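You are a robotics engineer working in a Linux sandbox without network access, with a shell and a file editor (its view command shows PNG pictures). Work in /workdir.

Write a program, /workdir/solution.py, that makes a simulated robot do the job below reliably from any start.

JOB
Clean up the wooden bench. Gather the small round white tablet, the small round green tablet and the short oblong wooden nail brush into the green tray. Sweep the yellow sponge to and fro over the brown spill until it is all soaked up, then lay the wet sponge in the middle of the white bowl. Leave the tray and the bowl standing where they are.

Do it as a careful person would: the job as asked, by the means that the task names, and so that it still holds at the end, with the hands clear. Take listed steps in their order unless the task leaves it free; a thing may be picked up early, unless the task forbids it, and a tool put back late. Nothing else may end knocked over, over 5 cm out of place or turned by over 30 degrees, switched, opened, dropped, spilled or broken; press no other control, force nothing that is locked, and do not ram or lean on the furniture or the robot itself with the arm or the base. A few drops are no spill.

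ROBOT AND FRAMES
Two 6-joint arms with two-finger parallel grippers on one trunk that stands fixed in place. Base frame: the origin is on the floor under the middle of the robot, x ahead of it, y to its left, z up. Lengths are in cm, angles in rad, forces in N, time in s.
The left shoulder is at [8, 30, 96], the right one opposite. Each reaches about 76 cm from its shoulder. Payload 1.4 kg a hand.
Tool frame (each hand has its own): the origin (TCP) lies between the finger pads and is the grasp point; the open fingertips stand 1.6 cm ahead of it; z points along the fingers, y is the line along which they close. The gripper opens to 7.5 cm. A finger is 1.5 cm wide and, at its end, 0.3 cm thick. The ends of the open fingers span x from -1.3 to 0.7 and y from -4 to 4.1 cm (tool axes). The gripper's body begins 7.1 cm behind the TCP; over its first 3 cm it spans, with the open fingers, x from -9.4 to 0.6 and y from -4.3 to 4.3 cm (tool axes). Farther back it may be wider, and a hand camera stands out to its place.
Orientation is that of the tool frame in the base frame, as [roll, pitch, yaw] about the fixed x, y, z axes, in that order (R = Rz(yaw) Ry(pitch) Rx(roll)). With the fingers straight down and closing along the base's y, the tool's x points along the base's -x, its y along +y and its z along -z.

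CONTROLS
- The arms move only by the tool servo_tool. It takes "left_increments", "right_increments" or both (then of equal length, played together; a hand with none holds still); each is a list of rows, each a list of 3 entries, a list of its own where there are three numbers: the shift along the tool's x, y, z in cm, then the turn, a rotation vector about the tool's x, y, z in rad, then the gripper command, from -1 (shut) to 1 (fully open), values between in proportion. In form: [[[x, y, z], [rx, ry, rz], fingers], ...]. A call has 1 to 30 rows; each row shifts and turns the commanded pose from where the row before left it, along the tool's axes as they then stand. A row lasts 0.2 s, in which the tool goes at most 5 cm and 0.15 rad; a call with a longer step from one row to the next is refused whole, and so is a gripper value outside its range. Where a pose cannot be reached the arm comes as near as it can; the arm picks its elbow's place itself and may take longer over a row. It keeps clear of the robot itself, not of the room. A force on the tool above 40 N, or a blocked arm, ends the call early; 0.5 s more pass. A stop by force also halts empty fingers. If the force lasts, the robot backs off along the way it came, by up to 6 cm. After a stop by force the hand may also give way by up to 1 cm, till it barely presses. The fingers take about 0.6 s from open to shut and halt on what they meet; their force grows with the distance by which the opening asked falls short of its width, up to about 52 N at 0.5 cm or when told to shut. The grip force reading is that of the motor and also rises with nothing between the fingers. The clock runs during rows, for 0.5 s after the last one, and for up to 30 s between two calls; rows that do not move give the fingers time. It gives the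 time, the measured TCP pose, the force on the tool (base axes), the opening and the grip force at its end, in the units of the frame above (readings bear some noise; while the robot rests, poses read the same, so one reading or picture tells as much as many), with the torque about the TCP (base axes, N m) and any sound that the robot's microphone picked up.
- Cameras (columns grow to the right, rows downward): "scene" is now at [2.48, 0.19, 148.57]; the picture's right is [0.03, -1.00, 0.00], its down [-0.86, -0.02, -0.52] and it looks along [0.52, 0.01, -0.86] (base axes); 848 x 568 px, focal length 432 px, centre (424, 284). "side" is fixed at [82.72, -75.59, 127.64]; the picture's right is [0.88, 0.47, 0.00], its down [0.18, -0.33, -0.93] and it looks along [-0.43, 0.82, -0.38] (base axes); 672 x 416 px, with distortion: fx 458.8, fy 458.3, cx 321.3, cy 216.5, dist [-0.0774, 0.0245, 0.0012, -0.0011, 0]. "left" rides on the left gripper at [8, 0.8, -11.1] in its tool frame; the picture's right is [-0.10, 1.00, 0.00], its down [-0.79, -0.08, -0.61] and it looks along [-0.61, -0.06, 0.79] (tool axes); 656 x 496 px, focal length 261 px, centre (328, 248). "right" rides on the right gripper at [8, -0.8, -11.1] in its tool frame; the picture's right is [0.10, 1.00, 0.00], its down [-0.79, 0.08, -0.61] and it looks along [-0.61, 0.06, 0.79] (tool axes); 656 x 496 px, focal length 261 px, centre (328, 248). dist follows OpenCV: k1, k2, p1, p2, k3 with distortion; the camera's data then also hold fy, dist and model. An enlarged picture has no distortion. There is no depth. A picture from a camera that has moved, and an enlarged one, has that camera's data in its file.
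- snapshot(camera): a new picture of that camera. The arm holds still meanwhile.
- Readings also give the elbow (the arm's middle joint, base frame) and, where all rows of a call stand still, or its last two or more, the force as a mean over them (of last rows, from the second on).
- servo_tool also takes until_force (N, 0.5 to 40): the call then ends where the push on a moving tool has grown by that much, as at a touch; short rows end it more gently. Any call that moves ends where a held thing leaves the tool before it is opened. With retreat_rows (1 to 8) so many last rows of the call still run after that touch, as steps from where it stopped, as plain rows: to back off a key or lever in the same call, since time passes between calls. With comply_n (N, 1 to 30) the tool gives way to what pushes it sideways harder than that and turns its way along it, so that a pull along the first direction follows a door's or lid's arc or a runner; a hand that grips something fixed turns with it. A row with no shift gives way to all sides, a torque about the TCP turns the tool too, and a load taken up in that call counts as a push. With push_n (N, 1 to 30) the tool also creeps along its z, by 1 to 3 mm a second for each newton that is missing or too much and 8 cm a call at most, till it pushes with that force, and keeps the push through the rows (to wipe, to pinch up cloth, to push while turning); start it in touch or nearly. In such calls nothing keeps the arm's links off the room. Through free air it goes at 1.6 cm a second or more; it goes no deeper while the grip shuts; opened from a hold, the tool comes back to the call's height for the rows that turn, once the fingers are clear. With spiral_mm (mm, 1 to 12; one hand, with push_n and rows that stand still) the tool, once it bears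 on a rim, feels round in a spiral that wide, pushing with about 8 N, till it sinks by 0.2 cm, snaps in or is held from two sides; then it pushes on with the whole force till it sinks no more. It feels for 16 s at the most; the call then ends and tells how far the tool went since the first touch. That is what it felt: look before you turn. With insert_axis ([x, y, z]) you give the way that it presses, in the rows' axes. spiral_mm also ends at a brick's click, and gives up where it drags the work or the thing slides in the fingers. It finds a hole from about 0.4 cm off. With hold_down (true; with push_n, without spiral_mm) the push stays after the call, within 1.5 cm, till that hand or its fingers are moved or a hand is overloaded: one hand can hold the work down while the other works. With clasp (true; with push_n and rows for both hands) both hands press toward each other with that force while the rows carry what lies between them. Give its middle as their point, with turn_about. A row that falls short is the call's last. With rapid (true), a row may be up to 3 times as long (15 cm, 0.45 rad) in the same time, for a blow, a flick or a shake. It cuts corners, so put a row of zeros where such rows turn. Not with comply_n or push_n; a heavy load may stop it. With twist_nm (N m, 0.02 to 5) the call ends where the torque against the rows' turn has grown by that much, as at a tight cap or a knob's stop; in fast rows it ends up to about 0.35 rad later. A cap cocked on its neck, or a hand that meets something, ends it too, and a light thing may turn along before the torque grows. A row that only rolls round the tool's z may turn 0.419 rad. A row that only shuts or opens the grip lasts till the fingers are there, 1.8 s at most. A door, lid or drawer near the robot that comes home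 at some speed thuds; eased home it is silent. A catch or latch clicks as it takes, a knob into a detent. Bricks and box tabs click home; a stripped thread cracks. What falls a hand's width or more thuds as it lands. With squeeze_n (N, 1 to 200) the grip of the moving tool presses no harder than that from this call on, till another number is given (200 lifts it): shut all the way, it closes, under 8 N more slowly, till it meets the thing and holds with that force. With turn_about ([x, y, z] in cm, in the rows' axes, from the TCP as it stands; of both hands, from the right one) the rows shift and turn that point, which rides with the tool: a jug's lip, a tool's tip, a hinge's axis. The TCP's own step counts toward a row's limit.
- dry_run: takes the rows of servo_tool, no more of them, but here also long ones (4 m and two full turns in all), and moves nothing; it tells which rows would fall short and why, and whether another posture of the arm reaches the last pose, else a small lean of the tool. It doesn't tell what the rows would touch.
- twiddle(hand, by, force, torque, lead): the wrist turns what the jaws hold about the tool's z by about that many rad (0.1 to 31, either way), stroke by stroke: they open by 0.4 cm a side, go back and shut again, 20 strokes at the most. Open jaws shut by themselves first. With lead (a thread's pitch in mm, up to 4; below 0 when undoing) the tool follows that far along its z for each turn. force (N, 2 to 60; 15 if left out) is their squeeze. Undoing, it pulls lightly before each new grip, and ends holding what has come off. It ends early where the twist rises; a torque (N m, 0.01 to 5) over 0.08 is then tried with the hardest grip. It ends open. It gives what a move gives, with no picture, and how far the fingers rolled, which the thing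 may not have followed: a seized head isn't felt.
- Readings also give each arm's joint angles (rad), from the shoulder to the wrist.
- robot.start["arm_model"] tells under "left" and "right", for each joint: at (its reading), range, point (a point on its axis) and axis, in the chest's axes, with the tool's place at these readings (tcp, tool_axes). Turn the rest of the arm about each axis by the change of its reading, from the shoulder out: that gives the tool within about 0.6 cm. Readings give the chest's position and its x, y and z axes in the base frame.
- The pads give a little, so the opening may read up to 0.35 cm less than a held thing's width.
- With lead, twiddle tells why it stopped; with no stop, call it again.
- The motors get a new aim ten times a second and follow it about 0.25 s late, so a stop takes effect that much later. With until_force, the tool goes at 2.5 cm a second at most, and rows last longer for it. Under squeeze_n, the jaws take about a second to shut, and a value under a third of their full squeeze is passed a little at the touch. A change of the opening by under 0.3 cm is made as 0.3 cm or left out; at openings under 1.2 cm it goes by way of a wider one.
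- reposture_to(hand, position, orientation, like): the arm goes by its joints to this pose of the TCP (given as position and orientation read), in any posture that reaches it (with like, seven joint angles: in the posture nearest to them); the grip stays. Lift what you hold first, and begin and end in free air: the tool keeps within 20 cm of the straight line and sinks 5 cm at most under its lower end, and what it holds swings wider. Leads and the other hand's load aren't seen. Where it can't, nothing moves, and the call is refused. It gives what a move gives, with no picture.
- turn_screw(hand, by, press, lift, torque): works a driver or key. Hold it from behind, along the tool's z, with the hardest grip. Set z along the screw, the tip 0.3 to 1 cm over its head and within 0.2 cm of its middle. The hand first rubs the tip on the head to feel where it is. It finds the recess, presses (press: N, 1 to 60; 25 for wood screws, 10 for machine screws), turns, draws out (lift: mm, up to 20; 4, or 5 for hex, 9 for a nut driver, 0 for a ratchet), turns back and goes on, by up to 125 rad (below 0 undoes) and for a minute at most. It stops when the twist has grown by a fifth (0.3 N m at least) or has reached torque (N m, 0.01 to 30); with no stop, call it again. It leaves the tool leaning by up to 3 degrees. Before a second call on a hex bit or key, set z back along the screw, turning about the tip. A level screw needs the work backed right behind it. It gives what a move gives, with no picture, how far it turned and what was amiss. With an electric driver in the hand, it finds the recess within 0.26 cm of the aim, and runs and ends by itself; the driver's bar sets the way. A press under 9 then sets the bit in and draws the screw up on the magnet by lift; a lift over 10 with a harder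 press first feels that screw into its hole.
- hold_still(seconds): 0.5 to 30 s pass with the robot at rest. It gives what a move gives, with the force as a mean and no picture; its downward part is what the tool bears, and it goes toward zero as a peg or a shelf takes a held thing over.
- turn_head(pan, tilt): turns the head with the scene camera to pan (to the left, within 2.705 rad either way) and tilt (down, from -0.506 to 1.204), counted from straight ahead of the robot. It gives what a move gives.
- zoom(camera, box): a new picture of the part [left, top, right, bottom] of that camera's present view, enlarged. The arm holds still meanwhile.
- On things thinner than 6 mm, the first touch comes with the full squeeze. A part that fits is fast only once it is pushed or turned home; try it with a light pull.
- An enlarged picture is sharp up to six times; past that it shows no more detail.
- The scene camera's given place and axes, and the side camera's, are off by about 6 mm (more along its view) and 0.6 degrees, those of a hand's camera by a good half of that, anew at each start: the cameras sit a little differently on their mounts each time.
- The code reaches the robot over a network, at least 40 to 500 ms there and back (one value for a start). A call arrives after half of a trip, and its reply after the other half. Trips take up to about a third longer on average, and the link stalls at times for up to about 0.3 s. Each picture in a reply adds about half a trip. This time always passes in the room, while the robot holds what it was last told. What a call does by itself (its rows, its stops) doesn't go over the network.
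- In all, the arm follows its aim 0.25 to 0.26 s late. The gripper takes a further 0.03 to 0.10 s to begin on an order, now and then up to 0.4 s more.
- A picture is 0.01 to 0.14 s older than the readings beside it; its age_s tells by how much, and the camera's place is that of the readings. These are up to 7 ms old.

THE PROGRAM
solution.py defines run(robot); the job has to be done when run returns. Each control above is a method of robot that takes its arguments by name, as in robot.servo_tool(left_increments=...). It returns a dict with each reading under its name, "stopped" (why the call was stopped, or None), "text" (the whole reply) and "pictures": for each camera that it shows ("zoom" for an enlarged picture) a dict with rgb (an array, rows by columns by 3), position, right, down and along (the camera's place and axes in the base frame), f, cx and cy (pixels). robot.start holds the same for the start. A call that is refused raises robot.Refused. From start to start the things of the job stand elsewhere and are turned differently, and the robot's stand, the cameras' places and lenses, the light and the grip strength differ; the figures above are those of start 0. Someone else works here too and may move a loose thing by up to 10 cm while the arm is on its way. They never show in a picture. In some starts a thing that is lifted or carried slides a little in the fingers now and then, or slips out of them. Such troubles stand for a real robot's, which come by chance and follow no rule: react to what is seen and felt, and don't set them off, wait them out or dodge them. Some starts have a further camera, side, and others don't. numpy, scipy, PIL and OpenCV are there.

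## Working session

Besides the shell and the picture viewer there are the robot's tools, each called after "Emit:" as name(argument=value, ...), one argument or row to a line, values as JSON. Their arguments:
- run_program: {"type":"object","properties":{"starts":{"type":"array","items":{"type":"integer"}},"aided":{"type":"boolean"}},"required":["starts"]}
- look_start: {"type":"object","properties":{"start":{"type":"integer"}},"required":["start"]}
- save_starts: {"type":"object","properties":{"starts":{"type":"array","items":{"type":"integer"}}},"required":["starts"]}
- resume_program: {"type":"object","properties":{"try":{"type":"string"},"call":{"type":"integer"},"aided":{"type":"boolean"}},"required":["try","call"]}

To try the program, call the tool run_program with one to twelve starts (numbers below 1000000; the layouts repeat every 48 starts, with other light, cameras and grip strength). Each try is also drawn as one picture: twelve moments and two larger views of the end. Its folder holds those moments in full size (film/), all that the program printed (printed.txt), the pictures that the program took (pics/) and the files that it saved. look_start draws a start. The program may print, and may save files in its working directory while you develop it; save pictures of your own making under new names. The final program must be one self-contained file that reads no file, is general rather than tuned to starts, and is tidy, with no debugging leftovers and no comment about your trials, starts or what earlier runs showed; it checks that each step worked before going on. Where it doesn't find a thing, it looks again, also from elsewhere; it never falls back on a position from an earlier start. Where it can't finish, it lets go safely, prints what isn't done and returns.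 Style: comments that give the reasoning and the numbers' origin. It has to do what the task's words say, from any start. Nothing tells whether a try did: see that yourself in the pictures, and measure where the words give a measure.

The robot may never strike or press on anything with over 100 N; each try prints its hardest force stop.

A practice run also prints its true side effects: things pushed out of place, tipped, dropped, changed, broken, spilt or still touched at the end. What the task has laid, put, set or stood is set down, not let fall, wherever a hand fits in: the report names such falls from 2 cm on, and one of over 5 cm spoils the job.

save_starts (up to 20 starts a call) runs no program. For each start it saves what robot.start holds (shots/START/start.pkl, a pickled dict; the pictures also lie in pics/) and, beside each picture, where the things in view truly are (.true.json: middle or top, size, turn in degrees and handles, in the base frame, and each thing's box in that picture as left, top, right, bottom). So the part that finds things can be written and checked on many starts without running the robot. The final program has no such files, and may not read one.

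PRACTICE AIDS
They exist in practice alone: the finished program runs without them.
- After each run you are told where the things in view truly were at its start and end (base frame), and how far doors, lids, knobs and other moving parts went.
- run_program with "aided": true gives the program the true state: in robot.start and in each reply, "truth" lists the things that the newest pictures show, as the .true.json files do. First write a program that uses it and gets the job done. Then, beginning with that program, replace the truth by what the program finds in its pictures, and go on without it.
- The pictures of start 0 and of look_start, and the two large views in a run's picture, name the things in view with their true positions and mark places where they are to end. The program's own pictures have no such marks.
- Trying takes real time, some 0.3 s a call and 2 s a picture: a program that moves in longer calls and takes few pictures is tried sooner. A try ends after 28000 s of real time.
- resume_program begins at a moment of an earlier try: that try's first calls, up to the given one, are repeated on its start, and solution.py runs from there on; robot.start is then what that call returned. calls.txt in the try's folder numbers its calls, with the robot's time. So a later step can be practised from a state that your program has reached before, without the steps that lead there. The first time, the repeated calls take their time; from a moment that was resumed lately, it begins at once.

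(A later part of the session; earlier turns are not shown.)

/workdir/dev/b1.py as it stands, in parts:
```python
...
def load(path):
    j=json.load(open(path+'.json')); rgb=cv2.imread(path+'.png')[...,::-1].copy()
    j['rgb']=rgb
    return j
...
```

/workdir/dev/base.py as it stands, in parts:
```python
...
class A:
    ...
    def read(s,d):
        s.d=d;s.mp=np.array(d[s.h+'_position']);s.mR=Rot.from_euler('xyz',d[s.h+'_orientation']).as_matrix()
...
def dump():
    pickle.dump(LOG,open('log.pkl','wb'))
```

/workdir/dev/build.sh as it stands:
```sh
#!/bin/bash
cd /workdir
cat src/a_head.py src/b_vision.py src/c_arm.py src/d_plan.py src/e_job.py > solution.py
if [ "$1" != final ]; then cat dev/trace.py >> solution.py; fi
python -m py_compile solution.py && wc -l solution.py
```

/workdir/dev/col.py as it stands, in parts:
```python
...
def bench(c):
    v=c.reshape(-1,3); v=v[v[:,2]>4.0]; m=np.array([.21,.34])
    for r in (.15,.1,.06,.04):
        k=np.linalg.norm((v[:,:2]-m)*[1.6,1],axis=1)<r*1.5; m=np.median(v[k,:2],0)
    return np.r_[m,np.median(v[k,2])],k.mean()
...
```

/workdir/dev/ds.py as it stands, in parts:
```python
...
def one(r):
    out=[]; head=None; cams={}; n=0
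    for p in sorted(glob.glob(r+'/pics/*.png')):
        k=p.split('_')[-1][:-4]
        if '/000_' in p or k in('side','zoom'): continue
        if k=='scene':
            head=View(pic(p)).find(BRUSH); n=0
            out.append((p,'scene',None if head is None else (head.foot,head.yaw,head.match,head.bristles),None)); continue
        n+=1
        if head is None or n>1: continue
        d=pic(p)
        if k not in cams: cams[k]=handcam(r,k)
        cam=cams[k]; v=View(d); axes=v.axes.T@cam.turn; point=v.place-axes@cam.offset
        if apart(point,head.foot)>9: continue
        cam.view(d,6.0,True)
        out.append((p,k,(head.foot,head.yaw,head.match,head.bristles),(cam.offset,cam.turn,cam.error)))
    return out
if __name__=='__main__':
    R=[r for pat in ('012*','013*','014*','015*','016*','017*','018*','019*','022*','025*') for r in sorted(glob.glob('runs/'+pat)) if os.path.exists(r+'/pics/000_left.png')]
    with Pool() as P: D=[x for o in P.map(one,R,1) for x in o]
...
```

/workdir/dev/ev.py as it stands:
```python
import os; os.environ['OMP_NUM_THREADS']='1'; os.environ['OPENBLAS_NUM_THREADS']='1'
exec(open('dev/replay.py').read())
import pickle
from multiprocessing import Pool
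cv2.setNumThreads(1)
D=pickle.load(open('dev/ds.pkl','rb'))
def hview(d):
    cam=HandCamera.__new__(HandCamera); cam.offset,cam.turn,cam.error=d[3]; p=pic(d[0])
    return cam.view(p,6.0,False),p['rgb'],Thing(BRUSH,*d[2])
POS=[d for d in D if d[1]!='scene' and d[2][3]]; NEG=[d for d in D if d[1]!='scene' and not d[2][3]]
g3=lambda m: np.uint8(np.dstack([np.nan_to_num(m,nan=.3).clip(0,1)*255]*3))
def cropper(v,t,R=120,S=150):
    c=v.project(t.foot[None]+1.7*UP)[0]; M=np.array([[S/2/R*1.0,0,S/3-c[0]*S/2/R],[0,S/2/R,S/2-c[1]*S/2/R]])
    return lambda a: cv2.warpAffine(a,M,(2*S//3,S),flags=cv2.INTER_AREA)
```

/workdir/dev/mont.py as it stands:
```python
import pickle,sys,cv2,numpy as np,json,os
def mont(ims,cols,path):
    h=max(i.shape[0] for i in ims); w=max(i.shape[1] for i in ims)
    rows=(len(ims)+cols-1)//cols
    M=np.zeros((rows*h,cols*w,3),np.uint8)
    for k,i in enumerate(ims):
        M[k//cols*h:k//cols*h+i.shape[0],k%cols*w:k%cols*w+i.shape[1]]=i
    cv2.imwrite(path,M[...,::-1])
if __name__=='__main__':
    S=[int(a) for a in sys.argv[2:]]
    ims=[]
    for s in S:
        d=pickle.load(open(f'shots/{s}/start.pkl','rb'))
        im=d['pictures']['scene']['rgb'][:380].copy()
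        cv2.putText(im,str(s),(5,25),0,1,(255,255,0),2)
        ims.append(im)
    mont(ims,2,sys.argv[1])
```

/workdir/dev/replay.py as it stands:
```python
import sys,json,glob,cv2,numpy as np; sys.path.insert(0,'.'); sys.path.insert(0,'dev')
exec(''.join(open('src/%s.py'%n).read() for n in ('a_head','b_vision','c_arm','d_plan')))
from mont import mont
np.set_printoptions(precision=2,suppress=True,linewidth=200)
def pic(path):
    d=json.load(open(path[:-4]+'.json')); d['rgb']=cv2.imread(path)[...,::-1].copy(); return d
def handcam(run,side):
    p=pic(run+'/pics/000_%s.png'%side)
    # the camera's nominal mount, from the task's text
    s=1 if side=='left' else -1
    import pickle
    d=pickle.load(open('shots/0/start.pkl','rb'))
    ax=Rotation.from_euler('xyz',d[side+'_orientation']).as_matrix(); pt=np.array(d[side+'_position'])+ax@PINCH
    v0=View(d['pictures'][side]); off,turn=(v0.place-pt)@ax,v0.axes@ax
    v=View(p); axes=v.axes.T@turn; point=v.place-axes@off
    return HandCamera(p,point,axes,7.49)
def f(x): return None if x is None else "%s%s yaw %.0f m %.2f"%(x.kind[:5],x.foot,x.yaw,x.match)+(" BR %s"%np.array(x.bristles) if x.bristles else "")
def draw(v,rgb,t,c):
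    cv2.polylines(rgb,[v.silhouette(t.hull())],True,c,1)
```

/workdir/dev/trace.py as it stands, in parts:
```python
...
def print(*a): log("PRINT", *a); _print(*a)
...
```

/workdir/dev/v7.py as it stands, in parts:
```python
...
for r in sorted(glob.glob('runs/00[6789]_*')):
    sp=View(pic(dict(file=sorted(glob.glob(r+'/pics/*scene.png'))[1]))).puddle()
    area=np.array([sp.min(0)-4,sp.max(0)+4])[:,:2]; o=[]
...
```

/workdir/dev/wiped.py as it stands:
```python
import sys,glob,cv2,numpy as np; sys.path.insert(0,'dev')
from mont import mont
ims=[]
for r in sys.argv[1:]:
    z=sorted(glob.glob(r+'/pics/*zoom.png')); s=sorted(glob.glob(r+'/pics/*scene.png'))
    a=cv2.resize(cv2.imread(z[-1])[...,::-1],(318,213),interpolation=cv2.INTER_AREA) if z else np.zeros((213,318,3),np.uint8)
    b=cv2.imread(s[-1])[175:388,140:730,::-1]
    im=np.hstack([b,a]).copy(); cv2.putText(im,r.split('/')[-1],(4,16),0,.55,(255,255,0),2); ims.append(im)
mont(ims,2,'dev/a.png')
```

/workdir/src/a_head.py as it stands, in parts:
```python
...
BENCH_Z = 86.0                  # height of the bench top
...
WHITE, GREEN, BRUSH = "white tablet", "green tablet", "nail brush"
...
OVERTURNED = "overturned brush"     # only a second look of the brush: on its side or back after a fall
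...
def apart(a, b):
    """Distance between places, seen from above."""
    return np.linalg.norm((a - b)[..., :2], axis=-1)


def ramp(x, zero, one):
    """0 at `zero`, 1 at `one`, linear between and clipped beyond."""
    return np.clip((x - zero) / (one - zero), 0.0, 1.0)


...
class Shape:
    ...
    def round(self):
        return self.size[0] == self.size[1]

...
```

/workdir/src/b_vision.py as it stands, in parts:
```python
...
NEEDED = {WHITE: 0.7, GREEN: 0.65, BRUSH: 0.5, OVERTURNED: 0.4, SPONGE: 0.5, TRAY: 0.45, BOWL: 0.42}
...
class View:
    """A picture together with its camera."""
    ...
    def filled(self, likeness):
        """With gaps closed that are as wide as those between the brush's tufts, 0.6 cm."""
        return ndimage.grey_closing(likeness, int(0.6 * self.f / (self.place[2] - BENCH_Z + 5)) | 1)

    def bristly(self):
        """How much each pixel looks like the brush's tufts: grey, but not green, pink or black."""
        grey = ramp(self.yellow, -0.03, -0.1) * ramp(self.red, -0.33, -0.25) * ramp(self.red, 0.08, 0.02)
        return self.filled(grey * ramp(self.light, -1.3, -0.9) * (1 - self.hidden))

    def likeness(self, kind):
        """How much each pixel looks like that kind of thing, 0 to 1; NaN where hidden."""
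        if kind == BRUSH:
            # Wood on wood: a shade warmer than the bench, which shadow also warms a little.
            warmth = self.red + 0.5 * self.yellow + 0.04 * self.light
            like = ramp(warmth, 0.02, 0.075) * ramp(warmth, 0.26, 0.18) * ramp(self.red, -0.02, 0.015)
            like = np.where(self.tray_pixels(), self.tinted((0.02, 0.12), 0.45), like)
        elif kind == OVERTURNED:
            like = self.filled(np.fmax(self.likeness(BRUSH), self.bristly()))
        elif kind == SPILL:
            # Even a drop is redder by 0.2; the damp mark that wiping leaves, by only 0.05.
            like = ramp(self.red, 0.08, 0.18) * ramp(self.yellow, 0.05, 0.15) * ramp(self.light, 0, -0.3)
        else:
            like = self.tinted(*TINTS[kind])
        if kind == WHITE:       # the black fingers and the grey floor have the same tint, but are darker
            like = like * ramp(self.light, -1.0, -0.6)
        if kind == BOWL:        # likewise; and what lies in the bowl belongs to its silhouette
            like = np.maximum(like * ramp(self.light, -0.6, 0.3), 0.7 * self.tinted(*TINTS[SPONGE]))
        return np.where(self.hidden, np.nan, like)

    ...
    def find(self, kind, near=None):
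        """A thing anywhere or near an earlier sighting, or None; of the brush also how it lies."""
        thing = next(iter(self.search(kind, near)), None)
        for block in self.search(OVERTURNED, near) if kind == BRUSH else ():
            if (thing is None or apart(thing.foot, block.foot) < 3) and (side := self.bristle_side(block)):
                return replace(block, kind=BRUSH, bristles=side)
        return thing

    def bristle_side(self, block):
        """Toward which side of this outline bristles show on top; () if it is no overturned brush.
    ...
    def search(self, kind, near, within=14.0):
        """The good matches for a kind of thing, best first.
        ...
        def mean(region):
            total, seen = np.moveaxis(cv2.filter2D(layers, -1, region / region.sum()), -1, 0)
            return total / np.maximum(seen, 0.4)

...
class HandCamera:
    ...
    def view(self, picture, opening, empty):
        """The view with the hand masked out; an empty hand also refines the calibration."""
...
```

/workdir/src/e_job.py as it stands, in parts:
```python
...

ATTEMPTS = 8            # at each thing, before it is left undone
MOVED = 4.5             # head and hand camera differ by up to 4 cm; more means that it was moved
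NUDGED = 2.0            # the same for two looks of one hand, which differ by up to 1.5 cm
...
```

```bash
cd /workdir && cat > /tmp/e5.py <<'E'
exec(open('dev/ev.py').read())
base=View.likeness; oldb=View.bristly
def K(v,cm): return int(cm*v.f/(v.place[2]-BENCH_Z+5))|1
def grey(v,a,b): return ramp(v.yellow,a,b)*ramp(v.red,-0.33,-0.25)*ramp(v.red,0.08,0.02)*ramp(v.light,-1.3,-0.9)*(1-v.hidden)
def rough(v):
    k=K(v,.6); return ndimage.grey_closing(v.light,k)-ndimage.grey_opening(v.light,k)
BR={'old':oldb,'strict2':lambda v:v.filled(grey(v,-.06,-.13)),'rough':lambda v:v.filled(grey(v,-.03,-.1)*ramp(rough(v),.04,.1)),
    'after':lambda v:v.filled(grey(v,-.03,-.1))*ramp(v.filled(rough(v)),.05,.1)}
def one(d):
    if d[1]=='scene': v,t=View(pic(d[0])),None
    else: v,_,t=hview(d)
    NEEDED[OVERTURNED]=0.25
    up=next(iter(v.search(BRUSH,t)),None); w=base(v,BRUSH); out=[]
    for n,fn in BR.items():
        b=fn(v); v.bristly=lambda b=b:b
        m=np.fmax(w,b); m=np.where(v.hidden,np.nan,v.filled(m) if n=='old' else m)
        v.likeness=lambda kind,m=m: m if kind==OVERTURNED else w
        r=None
        for block in v.search(OVERTURNED,t):
            if (up is None or apart(up.foot,block.foot)<3) and (s:=v.bristle_side(block)): r=(block.match,block.foot,block.yaw,s); break
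        out.append(r)
    return up and (up.match,up.foot),out
S=[d for d in D if d[1]!='scene']+[d for d in D if d[1]=='scene' and d[2] and d[2][3]][::2]+[d for d in D if d[1]=='scene' and not(d[2] and d[2][3])][::4]
with Pool() as P: R=P.map(one,S,4)
pickle.dump((S,R,list(BR)),open('/tmp/e5.pkl','wb'))
E
time python /tmp/e5.py; cat > /tmp/e6.py <<'E'
import pickle,numpy as np
np.set_printoptions(precision=2,suppress=True,linewidth=200)
S,R,N=pickle.load(open('/tmp/e5.pkl','rb'))
for cam in ('hand','scene'):
  for pos in (1,0):
    I=[i for i,d in enumerate(S) if (d[1]=='scene')==(cam=='scene') and bool(d[2] and d[2][3])==bool(pos)]
    print(cam,'overturned' if pos else 'upright',len(I))
    for j,n in enumerate(N):
        m=np.array([R[i][1][j][0] if R[i][1][j] else 0 for i in I])
        if pos: print('  ',n.ljust(8),'none',[S[I[k]][0][5:].replace('start','').replace('/pics','')[:-4] for k in np.flatnonzero(m==0)],'low',np.sort(m[m>0])[:8],'mean %.2f'%m[m>0].mean())
        else: print('  ',n.ljust(8),'false',[(S[I[k]][0][5:].replace('start','').replace('/pics','')[:-4],round(float(m[k]),2)) for k in np.flatnonzero(m>0)])
E
python /tmp/e6.py
```

```text
hand overturned 80
   old      none ['015_102/207_left', '015_102/212_left', '015_102/217_left', '015_102/222_left', '015_102/227_left', '018_109/040_left'] low [0.26 0.26 0.34 0.39 0.41 0.41 0.41 0.42] mean 0.61
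   strict2  none ['015_102/207_left', '015_102/212_left', '015_102/217_left', '015_102/222_left', '015_102/227_left', '016_108/082_left', '016_108/103_left', '016_108/114_left', '016_108/133_left', '017_108/085_left', '018_109/040_left'] low [0.44 0.45 0.47 0.47 0.49 0.5  0.51 0.52] mean 0.66
   rough    none ['015_102/207_left', '015_102/212_left', '015_102/217_left', '015_102/222_left', '015_102/227_left', '018_109/040_left'] low [0.44 0.45 0.45 0.48 0.49 0.49 0.49 0.5 ] mean 0.65
   after    none ['015_102/207_left', '015_102/212_left', '015_102/217_left', '015_102/222_left', '015_102/227_left', '018_109/040_left'] low [0.44 0.45 0.47 0.48 0.49 0.49 0.49 0.49] mean 0.65
hand upright 143
   old      false [('014_101/050_left', 0.72), ('014_105/105_left', 0.4), ('014_105/111_left', 0.4), ('014_105/117_left', 0.38), ('014_105/123_right', 0.52), ('014_105/129_left', 0.49), ('014_105/135_right', 0.56), ('014_105/140_right', 0.59), ('014_105/146_right', 0.43), ('014_111/063_left', 0.56), ('014_111/076_left', 0.56), ('014_111/086_left', 0.55), ('014_111/097_left', 0.57), ('015_101/050_right', 0.55), ('015_102/043_left', 0.68), ('015_99/080_left', 0.6), ('016_106/040_left', 0.52), ('016_108/047_left', 0.58), ('017_106/038_left', 0.5), ('017_108/048_left', 0.46), ('017_109/045_left', 0.58), ('018_106/102_left', 0.6), ('018_108/048_left', 0.56), ('018_112/103_left', 0.63)]
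   strict2  false [('014_101/050_left', 0.72), ('014_105/105_left', 0.47), ('014_105/111_left', 0.47), ('014_105/117_left', 0.41), ('014_105/129_left', 0.43), ('014_105/140_right', 0.63), ('014_111/063_left', 0.64), ('014_111/076_left', 0.64), ('014_111/086_left', 0.63), ('014_111/097_left', 0.63), ('015_101/050_right', 0.62), ('015_102/043_left', 0.76), ('015_99/080_left', 0.62), ('016_106/040_left', 0.59), ('016_108/047_left', 0.59), ('017_106/038_left', 0.63), ('017_108/048_left', 0.59), ('017_109/045_left', 0.63), ('018_106/102_left', 0.65), ('018_108/048_left', 0.55), ('018_112/103_left', 0.64)]
   rough    false [('014_101/050_left', 0.74), ('014_105/105_left', 0.46), ('014_105/111_left', 0.52), ('014_105/117_left', 0.45), ('014_105/129_left', 0.59), ('014_105/135_right', 0.6), ('014_105/140_right', 0.67), ('014_105/146_right', 0.52), ('014_111/063_left', 0.65), ('014_111/076_left', 0.65), ('014_111/086_left', 0.63), ('014_111/097_left', 0.64), ('015_101/050_right', 0.55), ('015_102/043_left', 0.72), ('015_99/080_left', 0.63), ('016_106/040_left', 0.62), ('016_108/047_left', 0.61), ('017_106/038_left', 0.66), ('017_108/048_left', 0.57), ('017_109/045_left', 0.64), ('018_106/102_left', 0.63), ('018_108/048_left', 0.61), ('018_112/103_left', 0.65)]
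   after    false [('014_101/050_left', 0.75), ('014_105/105_left', 0.61), ('014_105/111_left', 0.46), ('014_105/117_left', 0.46), ('014_105/123_right', 0.54), ('014_105/129_left', 0.59), ('014_105/135_right', 0.6), ('014_105/140_right', 0.67), ('014_105/146_right', 0.52), ('014_111/063_left', 0.65), ('014_111/076_left', 0.65), ('014_111/086_left', 0.63), ('014_111/097_left', 0.63), ('015_101/050_right', 0.57), ('015_102/043_left', 0.72), ('015_99/080_left', 0.63), ('016_106/040_left', 0.62), ('016_108/047_left', 0.62), ('017_106/038_left', 0.66), ('017_108/048_left', 0.58), ('017_109/045_left', 0.64), ('018_106/102_left', 0.63), ('018_108/048_left', 0.61), ('018_112/103_left', 0.65)]
scene overturned 93
   old      none [] low [0.55 0.67 0.68 0.68 0.69 0.7  0.71 0.71] mean 0.81
   strict2  none ['014_111/298_scene', '014_111/305_scene', '014_114/040_scene', '014_114/078_scene', '014_114/135_scene', '015_101/080_scene', '015_101/132_scene', '015_101/171_scene', '015_102/069_scene', '015_102/132_scene', '015_102/190_scene', '015_102/210_scene', '015_102/220_scene', '015_102/230_scene', '015_103/105_scene', '015_105/042_scene', '015_105/075_scene', '015_105/103_scene', '015_99/121_scene', '015_99/189_scene', '016_102/136_scene', '016_102/184_scene', '016_104/040_scene', '016_106/071_scene', '016_106/105_scene', '016_106/129_scene', '016_108/158_scene', '017_102/069_scene', '017_102/130_scene', '018_108/098_scene', '018_108/169_scene'] low [0.53 0.62 0.65 0.66 0.66 0.67 0.67 0.67] mean 0.78
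   rough    none ['012_60/116_scene', '012_67/093_scene', '013_0/112_scene', '014_101/110_scene', '014_101/136_scene', '014_111/120_scene', '014_111/148_scene', '014_111/177_scene', '014_111/204_scene', '014_111/281_scene', '014_111/298_scene', '014_114/040_scene', '014_114/078_scene', '014_114/135_scene', '015_101/171_scene', '015_102/069_scene', '015_102/132_scene', '015_103/083_scene', '015_103/105_scene', '015_103/142_scene', '015_105/042_scene', '015_105/075_scene', '015_105/103_scene', '015_99/121_scene', '015_99/149_scene', '015_99/189_scene', '016_102/184_scene', '016_104/040_scene', '016_104/222_scene', '016_106/244_scene', '017_102/130_scene', '017_108/083_scene', '017_108/242_scene', '017_108/258_scene', '017_110/086_scene', '018_113/039_scene', '018_113/072_scene', '018_115/044_scene', '018_115/081_scene', '018_115/109_scene', '018_115/141_scene'] low [0.35 0.54 0.55 0.57 0.59 0.62 0.63 0.65] mean 0.73
   after    none ['012_67/093_scene', '013_0/112_scene', '014_111/120_scene', '014_111/148_scene', '014_111/177_scene', '014_111/204_scene', '014_114/040_scene', '014_114/078_scene', '014_114/135_scene', '015_101/171_scene', '015_102/069_scene', '015_102/132_scene', '015_103/083_scene', '015_103/105_scene', '015_103/142_scene', '015_105/042_scene', '015_105/075_scene', '015_105/103_scene', '015_99/121_scene', '015_99/149_scene', '016_104/040_scene', '016_104/222_scene', '016_106/244_scene', '017_108/083_scene', '018_108/079_scene', '018_108/169_scene', '018_113/039_scene', '018_113/072_scene', '018_115/044_scene', '018_115/081_scene', '018_115/109_scene', '018_115/141_scene'] low [0.51 0.54 0.55 0.55 0.56 0.57 0.59 0.62] mean 0.73
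scene upright 130
   old      false []
   strict2  false []
   rough    false [('015_101/105_scene', 0.77)]
   after    false [('015_101/105_scene', 0.78)]
real	4m6.772s
user	7m58.059s
sys	0m4.278s
```

```bash
cd /workdir && python - <<'E'
import sys; sys.path.insert(0,'dev'); from sub import *
sub(V,'''        return self.filled(grey * ramp(self.light, -1.3, -0.9) * (1 - self.hidden))
''','''        grey = self.filled(grey * ramp(self.light, -1.3, -0.9) * (1 - self.hidden))
        if self.on_hand:
            # Close up they are also rough, by 0.1 or more, unlike the floor and the sheen on the bench.
            rough = self.filled(self.light) + self.filled(-self.light)      # crests less troughs
            grey *= ramp(self.filled(rough), 0.05, 0.1)
        return grey
''')
sub(V,'''like = self.filled(np.fmax(self.likeness(BRUSH), self.bristly()))''','''like = np.fmax(self.likeness(BRUSH), self.bristly())''')
E
cat > /tmp/e7.py <<'E'
exec(open('dev/ev.py').read())
def one(d):
    if d[1]=='scene': v,t=View(pic(d[0])),None
    else: v,_,t=hview(d)
    r=v.find(BRUSH,t)
    return r and (r.match,r.foot,r.yaw,r.bristles)
S=[d for d in D if d[1]!='scene' and d[2][3]]+[d for d in D if d[1]=='scene' and d[2] and d[2][3]]+[d for d in D if d[1]=='scene' and not(d[2] and d[2][3])][::3]
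with Pool() as P: R=P.map(one,S,4)
nm=lambda d:d[0][5:].replace('start','').replace('/pics','')[:-4]
for cam in ('hand','scene'):
    I=[i for i,d in enumerate(S) if (d[1]=='scene')==(cam=='scene') and d[2] and d[2][3]]
    ok=[i for i in I if R[i] and R[i][3]]
    print(cam,len(I),'none',[nm(S[i]) for i in I if not R[i]],'upright',[nm(S[i]) for i in I if R[i] and not R[i][3]])
    print('  low',np.sort([R[i][0] for i in ok])[:8],'shift',np.sort([apart(R[i][1],S[i][2][0]) for i in ok])[-5:],'side flips',sum(np.dot(R[i][3],S[i][2][3])<0 for i in ok))
I=[i for i,d in enumerate(S) if not(d[2] and d[2][3])]
print('upright',len(I),'now overturned',[nm(S[i]) for i in I if R[i] and R[i][3]])
E
time python /tmp/e7.py
```

```text
hand 80 none ['015_102/207_left', '015_102/212_left', '015_102/217_left', '015_102/222_left', '015_102/227_left'] upright ['018_109/040_left']
  low [0.44 0.45 0.47 0.48 0.49 0.49 0.49 0.49] shift [2.12 2.21 2.63 2.64 2.87] side flips 14
scene 186 none ['015_101/171_scene', '015_102/190_scene', '015_102/210_scene', '015_102/215_scene', '016_106/187_scene', '018_109/171_scene'] upright ['015_102/205_scene', '015_102/220_scene', '015_102/225_scene', '015_102/230_scene', '015_102/274_scene', '015_103/105_scene', '016_106/090_scene', '016_108/158_scene', '018_108/098_scene', '025_37/204_scene', '025_37/246_scene']
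  low [0.53 0.55 0.55 0.6  0.64 0.66 0.67 0.67] shift [0.09 0.09 0.09 0.15 0.8 ] side flips 0
upright 173 now overturned []
real	2m6.440s
user	4m5.396s
sys	0m2.790s
```

```bash
cd /workdir && python - <<'E'
import sys; sys.path.insert(0,'dev'); from sub import *
sub(V,'''            like = np.fmax(self.likeness(BRUSH), self.bristly())
''','''            # From afar, wood and tufts blend where they meet; close up, filling would spread into shadow.
            like = np.fmax(self.likeness(BRUSH), self.bristly())
            like = like if self.on_hand else self.filled(like)
''')
sub(J,'''ATTEMPTS = 8            # at each thing, before it is left undone
''','''ATTEMPTS = 14           # at each thing, before it is left undone; a fall and righting it take up to four
''')
E
sed -i 's/side flips.,sum(np.dot(R\[i\]\[3\],S\[i\]\[2\]\[3\])<0 for i in ok))/side flips'"'"',[i for i in ok if np.dot(R[i][3],S[i][2][3])<0])/' /tmp/e7.py; time python /tmp/e7.py; awk 'length>110' src/*.py
```

```text
hand 80 none ['015_102/207_left', '015_102/212_left', '015_102/217_left', '015_102/222_left', '015_102/227_left'] upright ['018_109/040_left']
  low [0.44 0.45 0.47 0.48 0.49 0.49 0.49 0.49] shift [2.12 2.21 2.63 2.64 2.87] side flips [0, 5, 9, 36, 40, 41, 42, 43, 45, 46, 50, 51, 62, 74]
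scene 186 none [] upright []
  low [0.45 0.55 0.55 0.61 0.65 0.67 0.67 0.67] shift [0. 0. 0. 0. 0.] side flips []
upright 173 now overturned []
real	2m3.364s
user	4m0.466s
sys	0m2.325s
```

```bash
cd /workdir && python dev/wiped.py runs/025* && cat runs/025_start40/printed.txt
```

```text
Starting over, as the nail brush is not where it was.
```

View /workdir/dev/a.png

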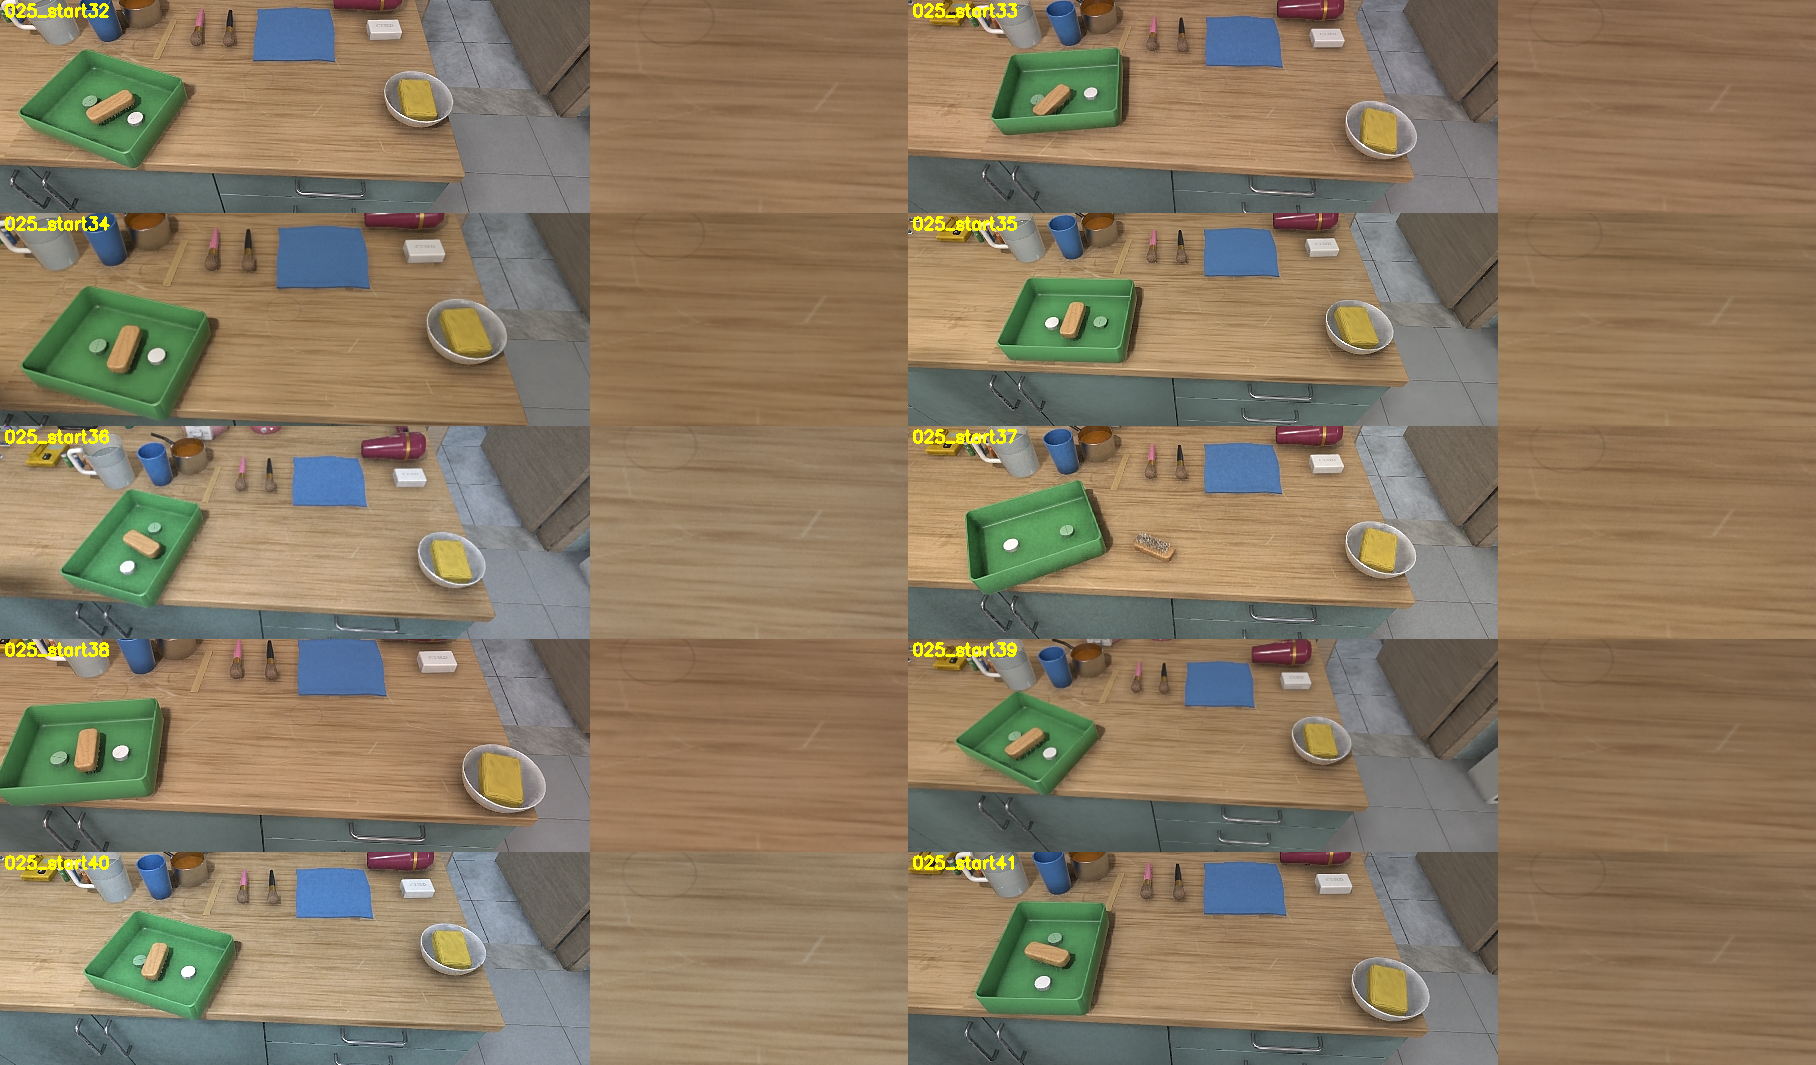

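```bash
cd /workdir && ls runs/025_start40/pics | grep png | tr '\n' ' '; cat > /tmp/r40.py <<'E'
exec(open('dev/replay.py').read())
r='runs/025_start40'
cam=handcam(r,'left'); ims=[]; t=None
for p in sorted(glob.glob(r+'/pics/*.png')):
    if p.endswith('scene.png'):
        t=View(pic(p)).find(BRUSH); print(p[-13:],f(t)); ims.append(cv2.resize(pic(p)['rgb'][200:400,200:600],(480,240)))
    elif p.endswith('left.png') and t is not None and '000' not in p[-13:]:
        v=cam.view(pic(p),6.0,True); print('   ',p[-13:],f(v.find(BRUSH,t)))
mont(ims,3,'dev/a.png')
E
python /tmp/r40.py
```

```text
000_left.png 000_right.png 000_scene.png 000_side.png 007_scene.png 010_left.png 012_left.png 019_left.png 025_left.png 036_scene.png 039_left.png 041_left.png 050_left.png 056_left.png 067_scene.png 070_left.png 073_left.png 078_scene.png 081_left.png 085_left.png 095_left.png 108_scene.png 109_zoom.png 111_right.png 115_right.png 139_zoom.png 141_right.png 155_scene.png 156_zoom.png 000_scene.png nail [44.54  1.38 86.  ] yaw 48 m 0.84
007_scene.png nail [44.59  1.39 86.  ] yaw 48 m 0.80
    /010_left.png None
    /012_left.png None
    /019_left.png None
    /025_left.png nail [45.69  3.12 85.91] yaw 56 m 0.72
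036_scene.png nail [44.6   1.38 86.  ] yaw 48 m 0.81
    /039_left.png None
    /041_left.png None
    /050_left.png None
    /056_left.png nail [45.38  3.24 86.22] yaw 53 m 0.77
067_scene.png nail [44.62  1.4  86.  ] yaw 48 m 0.82
    /070_left.png nail [44.99  2.05 85.99] yaw 52 m 0.80
    /073_left.png nail [45.44 -5.35 85.97] yaw 52 m 0.81
078_scene.png nail [44.5  -6.17 86.  ] yaw 49 m 0.75
    /081_left.png nail [44.51 -5.08 86.03] yaw 52 m 0.80
    /085_left.png nail [44.79 -5.03 86.04] yaw 52 m 0.71
    /095_left.png None
108_scene.png nail [50.32 31.72 86.  ] yaw -1 m 0.90
155_scene.png nail [50.32 31.7  86.  ] yaw -1 m 0.90
```

View /workdir/dev/a.png

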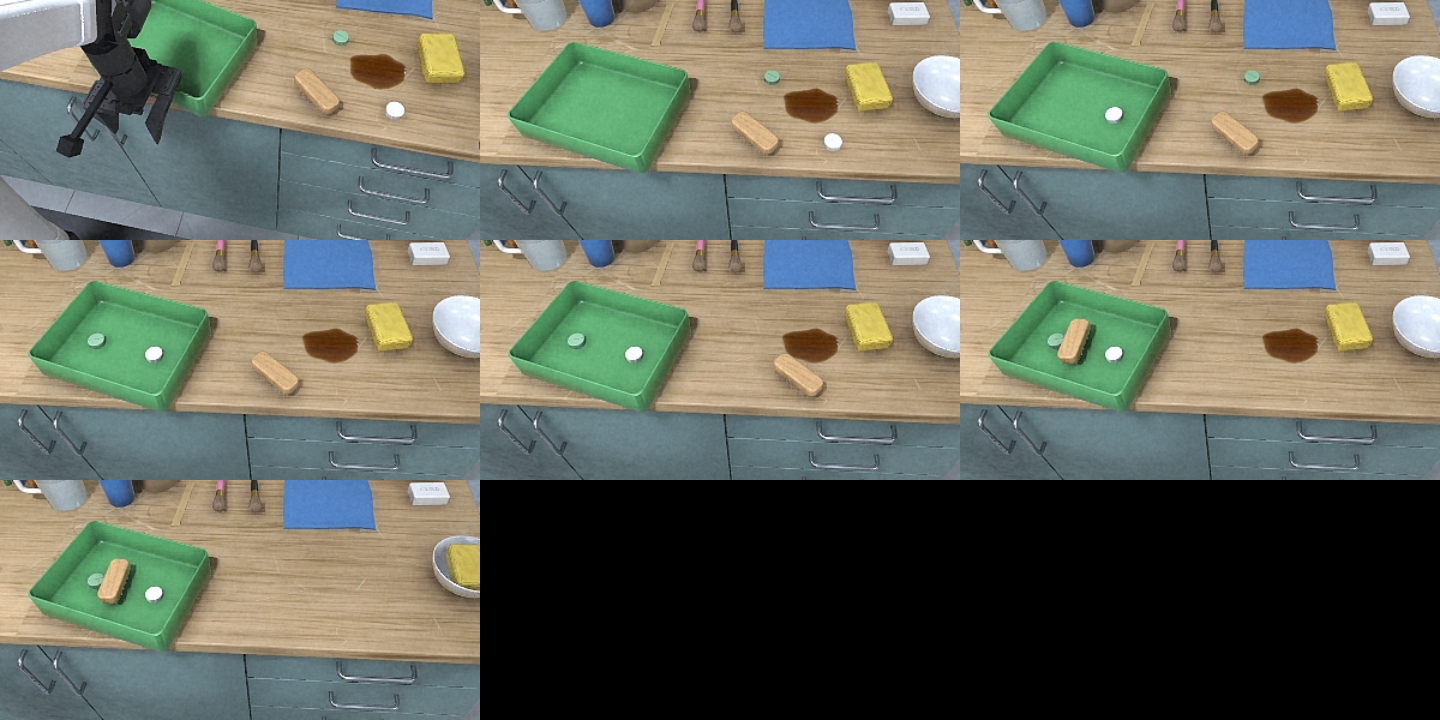

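```bash
cd /workdir && cat > solution.py <<'E'
import numpy as np
from scipy.spatial.transform import Rotation
def run(robot):
    print(sorted(robot.start))
    r = robot.servo_tool(left_increments=[[[0,0,0],[0,0,0],-1]]*5, squeeze_n=200)
    print(r["left_gripper_width"], r["left_gripper_force"], r["left_position"])
    up = Rotation.from_euler("xyz", r["left_orientation"]).as_matrix().T @ [0,0,1.0]
    r = robot.servo_tool(left_increments=[[(up*d).tolist(),[0,0,0],-1] for d in (1.15,2.3,2.3,2.3,1.15)])
    print(r["left_gripper_width"], r["left_gripper_force"], r["left_position"], r["stopped"])
    r = robot.hold_still(seconds=1.0)
    print(r["left_gripper_width"], r["left_gripper_force"])
E
```

```text
(no output)
```

Emit:
resume_program(
  try="025_start37",
  call=67,
)

```text
start 37: the program ran to its end; ended at 106 s after 3 calls; force stops 0; side effects: none; picture: runs/026_start37/film.png
truly, at the start (base frame, cm): descaling tablet middle [54.8, 7.0, 86.6], turned 141.0 degrees; peg tray top [50.4, 37.4, 86.4], turned 117.0 degrees; toilet tablet middle [62.3, -2.6, 86.6], turned 163.0 degrees; nail brush middle [46.4, 11.9, 87.7], turned -140.0 degrees; cleaning sponge middle [57.0, -20.0, 87.7]; manicure bowl top [49.4, -36.8, 86.4], turned 5.0 degrees; manicure bowl middle [49.4, -36.8, 88.3], turned 5.0 degrees; peg tray middle [50.4, 37.4, 89.0], turned 117.0 degrees; right bench top drawer middle [58.8, -18.0, 73.6], slid to 0.0 (shut 0.0, open 34.3); right bench second drawer middle [58.7, -18.0, 59.3], slid to 0.0 (shut 0.0, open 34.3); bench cupboard right door middle [41.9, 27.1, 45.8], turned to 0.0 degrees (shut 0.0, open 100.0); wax spatula middle [75.0, 23.5, 86.1], turned -94.0 degrees
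truly, at the end (base frame, cm): descaling tablet middle [48.3, 43.1, 87.0], turned -170.0 degrees; toilet tablet middle [52.9, 31.8, 87.0], turned -152.0 degrees; nail brush middle [47.7, 9.0, 87.7], turned 174.0 degrees; cleaning sponge middle [57.0, -20.0, 87.7]; manicure bowl top [49.4, -36.8, 86.4], turned 5.0 degrees; peg tray middle [50.5, 37.5, 89.0], turned 117.0 degrees; wax spatula middle [75.0, 23.5, 86.1], turned -94.0 degrees; blush brush middle [78.9, 15.6, 87.4], turned -85.0 degrees; powder brush middle [79.0, 7.4, 87.4], turned -85.0 degrees; manicure bowl middle [49.4, -36.8, 88.3], turned 5.0 degrees; right bench top drawer middle [58.8, -18.0, 73.6], slid to 0.0 (shut 0.0, open 34.3); face cloth middle [78.3, -9.2, 86.3], its own corners [[67.6, 0.5, 86.5], [68.4, -19.2, 86.3], [88.3, -18.5, 86.3], [87.5, 1.2, 86.4]], 100% lying open; rinsing beaker middle [76.0, 38.0, 91.0], turned -90.0 degrees; wax pot middle [84.2, 34.4, 89.8], turned -110.0 degrees
truly, parts that move: right bench top drawer slides from 0 (shut) to 343 (open) mm: 0 at the start, 0 to 0 on the way, 0 at the end; right bench second drawer slides from 0 (shut) to 343 (open) mm: 0 at the start, 0 to 0 on the way, 0 at the end; bench cupboard right door turns from 0 (shut) to 100 (open) degrees: 0 at the start, 0 to 0 on the way, 0 at the end; brush washer button button slides from 0 (shut) to 3 (open) mm: -0 at the start, -0 to -0 on the way, -0 at the end
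['arm_model', 'chest axes', 'chest position', 'head pan, tilt', "left joints allow a turn about the tool's z of", 'left_elbow', 'left_ft_force', 'left_gripper_force', 'left_gripper_width', 'left_joint angles', 'left_orientation', 'left_position', 'left_torque', 'pictures', 'right_elbow', 'right_ft_force', 'right_gripper_force', 'right_gripper_width', 'right_joint angles', 'right_orientation', 'right_position', 'right_torque', 'stopped', 'text', 'time_s']
3.54 56.0 [46.27, 11.89, 89.23]
0.0 43.2 [46.2, 11.98, 94.94] stopped in row 5 (left hand): the held thing left the tool; the commanded pose is now the measured one
0.0 43.1
```

```bash
cd /workdir && cat > dev/shim.py <<'E'

_resumed_run = run
def run(robot):
    """Practice: a resumed moment has no pictures of the hands."""
    for side in ("left", "right"):
        if side not in robot.start["pictures"]:
            robot.start["pictures"][side] = robot.snapshot(camera=side)["pictures"][side]
    _resumed_run(robot)
E
dev/build.sh && cat dev/shim.py >> solution.py && tail -12 solution.py
```

```text
1354 solution.py

_lay = Job.lay_in
def _tl(self, c, p): log("OFFSET", self.load.offset, "local", c.local(p.point)); return _lay(self, c, p)
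Job.lay_in = _tl

_resumed_run = run
def run(robot):
    """Practice: a resumed moment has no pictures of the hands."""
    for side in ("left", "right"):
        if side not in robot.start["pictures"]:
            robot.start["pictures"][side] = robot.snapshot(camera=side)["pictures"][side]
    _resumed_run(robot)
```

Emit:
resume_program(
  try="025_start37",
  call=104,
)

```text
start 37: the program ran to its end; ended at 326 s after 106 calls; force stops 0; side effects: nail brush tipped; nail brush on the floor; nail brush was dropped, not set down; picture: runs/027_start37/film.png
truly, at the start (base frame, cm): descaling tablet middle [54.8, 7.0, 86.6], turned 141.0 degrees; peg tray top [50.4, 37.4, 86.4], turned 117.0 degrees; toilet tablet middle [62.3, -2.6, 86.6], turned 163.0 degrees; nail brush middle [46.4, 11.9, 87.7], turned -140.0 degrees; cleaning sponge middle [57.0, -20.0, 87.7]; manicure bowl top [49.4, -36.8, 86.4], turned 5.0 degrees; manicure bowl middle [49.4, -36.8, 88.3], turned 5.0 degrees; peg tray middle [50.4, 37.4, 89.0], turned 117.0 degrees; right bench top drawer middle [58.8, -18.0, 73.6], slid to 0.0 (shut 0.0, open 34.3); right bench second drawer middle [58.7, -18.0, 59.3], slid to 0.0 (shut 0.0, open 34.3); bench cupboard right door middle [41.9, 27.1, 45.8], turned to 0.0 degrees (shut 0.0, open 100.0); wax spatula middle [75.0, 23.5, 86.1], turned -94.0 degrees
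truly, at the end (base frame, cm): descaling tablet middle [48.3, 43.1, 87.0], turned -170.0 degrees; peg tray top [50.5, 37.5, 86.4], turned 117.0 degrees; toilet tablet middle [52.9, 31.8, 87.0], turned -152.0 degrees; nail brush middle [-4.9, 63.3, 1.7], turned 173.0 degrees; cleaning sponge middle [49.4, -37.0, 88.7]; manicure bowl top [49.4, -36.8, 86.4], turned 5.0 degrees; manicure bowl middle [49.4, -36.8, 88.3], turned 5.0 degrees; peg tray middle [50.5, 37.5, 89.0], turned 117.0 degrees
truly, parts that move: right bench top drawer slides from 0 (shut) to 343 (open) mm: 0 at the start, 0 to 0 on the way, 0 at the end; right bench second drawer slides from 0 (shut) to 343 (open) mm: 0 at the start, 0 to 0 on the way, 0 at the end; bench cupboard right door turns from 0 (shut) to 100 (open) degrees: 0 at the start, 0 to 0 on the way, 0 at the end; hair dryer slide switch slides from 0 (shut) to 24 (open) mm: 0 at the start, 0 to 0 on the way, 0 at the end
Not done: the nail brush is not in the tray, or is overturned.
```

```bash
cd /workdir && cut -c1-190 runs/027_start37/log.txt | head -60; ls runs/027_start37/pics | grep png | tr '\n' ' '
```

```text
  find nail brush head -> None
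  find nail brush head -> None
  find nail brush head -> None
  find nail brush head -> None
  find nail brush head -> None
  find nail brush head -> None
    rise 100.03 -> None at [ 18.2   51.77 100.82] lag [ 0.01 -0.01 -0.01] ang [60. -0. -0.] w 7.50 t 172
    travel [ 42.  50. 103.] axes[-10.  15.   0.] 100.00 -> None at [ 41.42  50.36 102.9 ] lag [-0.58  0.35 -0.11] ang [-10.  15.   1.] w 7.50 t 175
  find nail brush hand -> None
    rise 100.04 -> None at [ 41.42  50.36 102.9 ] lag [-0.58  0.35 -0.11] ang [-10.  15.   1.] w 7.50 t 175
    travel [ 46.  30. 103.] axes[ 0. 15.  0.] 100.00 -> None at [ 45.87  30.28 102.3 ] lag [-0.13  0.28 -0.7 ] ang [-0. 14. -1.] w 7.50 t 177
  find nail brush hand -> None
    rise 100.04 -> None at [ 45.87  30.28 102.3 ] lag [-0.13  0.28 -0.7 ] ang [-0. 14. -1.] w 7.50 t 177
    travel [ 42.   4. 103.] axes[10. 15. -0.] 100.00 -> None at [ 41.64   4.24 102.99] lag [-0.36  0.24 -0.01] ang [11. 18. -5.] w 7.50 t 180
  find nail brush hand -> None
    rise 100.32 -> None at [ 41.64   4.24 102.99] lag [-0.36  0.24 -0.01] ang [11. 18. -5.] w 7.50 t 180
    travel [ 40.   4. 103.] axes[-50.  15.   0.] 100.00 -> None at [ 39.83   4.35 102.67] lag [-0.17  0.35 -0.34] ang [-50.  15.  -0.] w 7.50 t 184
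  find nail brush hand -> None
    rise 95.01 -> None at [ 39.83   4.35 102.67] lag [-0.17  0.35 -0.34] ang [-50.  15.  -0.] w 7.50 t 184
    travel [18. 52. 97.] axes[60. -0.  0.] 95.00 -> None at [18.02 52.29 96.81] lag [ 0.02  0.29 -0.19] ang [59. -1.  0.] w 7.50 t 189
    rise 100.00 -> None at [ 17.92 -51.89 100.76] lag [-0.02  0.13 -0.04] ang [-60.   0.   0.] w 7.50 t 190
    travel [ 42. -50. 103.] axes[10. 15. -0.] 100.00 -> None at [ 41.88 -49.96 103.3 ] lag [-0.12  0.04  0.3 ] ang [10. 16. -1.] w 7.50 t 193
  find nail brush hand -> None
    rise 100.07 -> None at [ 41.88 -49.96 103.3 ] lag [-0.12  0.04  0.3 ] ang [10. 16. -1.] w 7.50 t 193
    travel [ 46. -30. 103.] axes[ 0. 15.  0.] 100.00 -> None at [ 45.95 -29.92 102.65] lag [-0.05  0.08 -0.35] ang [ 0. 14.  0.] w 7.50 t 196
  find nail brush hand -> None
    rise 100.04 -> None at [ 45.95 -29.92 102.65] lag [-0.05  0.08 -0.35] ang [ 0. 14.  0.] w 7.50 t 196
    travel [ 42.  -4. 103.] axes[-10.  15.   0.] 100.00 -> None at [ 42.01  -4.08 103.52] lag [ 0.01 -0.08  0.52] ang [-11.  19.   5.] w 7.50 t 199
  find nail brush hand -> None
    rise 100.33 -> None at [ 42.01  -4.08 103.52] lag [ 0.01 -0.08  0.52] ang [-11.  19.   5.] w 7.50 t 199
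    travel [ 40.  -4. 103.] axes[50. 15.  0.] 100.00 -> None at [ 40.15  -4.18 102.62] lag [ 0.16 -0.18 -0.38] ang [49. 15. -0.] w 7.50 t 202
  find nail brush hand -> None
    rise 95.01 -> None at [ 40.15  -4.18 102.62] lag [ 0.16 -0.18 -0.38] ang [49. 15. -0.] w 7.50 t 202
    travel [ 18. -52.  97.] axes[-60.  -0.   0.] 95.00 -> None at [ 18.24 -52.01  97.02] lag [ 0.24 -0.01  0.02] ang [-59.  -1.   0.] w 7.50 t 207
survey -> None 
   tray[49.9  37.19 86.  ] yaw 118 m 0.87
   bowl[ 49.03 -36.71  86.  ] yaw 0 m 0.63
   white[47.92 42.99 86.4 ] yaw 1 m 0.93
   green[52.59 31.8  86.4 ] yaw -1 m 0.91
   spong[ 56.58 -19.99  86.  ] yaw 12 m 0.87
   spill (1564, array([ 48.8, -14. ,  86. ]), array([56.6, -4. , 86. ]))
  find nail brush head -> None
  find nail brush head -> None
  find nail brush head -> None
  find nail brush head -> None
  find nail brush head -> None
  find nail brush head -> None
    rise 100.01 -> None at [ 17.91  52.15 100.54] lag [-0.09  0.15 -0.27] ang [60. -0.  0.] w 7.50 t 219
    travel [ 42.  50. 103.] axes[-10.  15.   0.] 100.00 -> None at [ 41.41  50.31 102.87] lag [-0.59  0.3  -0.13] ang [-9. 15.  0.] w 7.50 t 221
  find nail brush hand -> None
    rise 100.04 -> None at [ 41.41  50.31 102.87] lag [-0.59  0.3  -0.13] ang [-9. 15.  0.] w 7.50 t 221
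    travel [ 46.  30. 103.] axes[ 0. 15.  0.] 100.00 -> None at [ 45.79  30.26 102.33] lag [-0.21  0.26 -0.67] ang [-0. 14. -0.] w 7.50 t 224
  find nail brush hand -> None
    rise 100.01 -> None at [ 45.79  30.26 102.33] lag [-0.21  0.26 -0.67] ang [-0. 14. -0.] w 7.50 t 224
    travel [ 42.   4. 103.] axes[10. 15. -0.] 100.00 -> None at [ 41.7    4.23 102.95] lag [-0.31  0.22 -0.05] ang [11. 19. -4.] w 7.50 t 227
  find nail brush hand -> None
    rise 100.31 -> None at [ 41.7    4.23 102.95] lag [-0.31  0.22 -0.05] ang [11. 19. -4.] w 7.50 t 227
    travel [ 40.   4. 103.] axes[-50.  15.   0.] 100.00 -> None at [ 39.98   4.42 102.5 ] lag [-0.03  0.42 -0.51] ang [-49.  15.   0.] w 7.50 t 230
  find nail brush hand -> None
    rise 95.01 -> None at [ 39.98   4.42 102.5 ] lag [-0.03  0.42 -0.51] ang [-49.  15.   0.] w 7.50 t 230
132_left.png 133_right.png 135_scene.png 136_zoom.png 137_zoom.png 138_zoom.png 140_scene.png 142_scene.png 145_left.png 147_left.png 150_left.png 152_left.png 157_right.png 159_right.png 161_right.png 164_right.png 168_scene.png 169_zoom.png 170_zoom.png 171_zoom.png 173_scene.png 175_scene.png 178_left.png 180_left.png 182_left.png 185_left.png 189_right.png 191_right.png 194_right.png 196_right.png 199_zoom.png 202_right.png 208_right.png 230_zoom.png 232_right.png 245_scene.png 246_zoom.png 
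```

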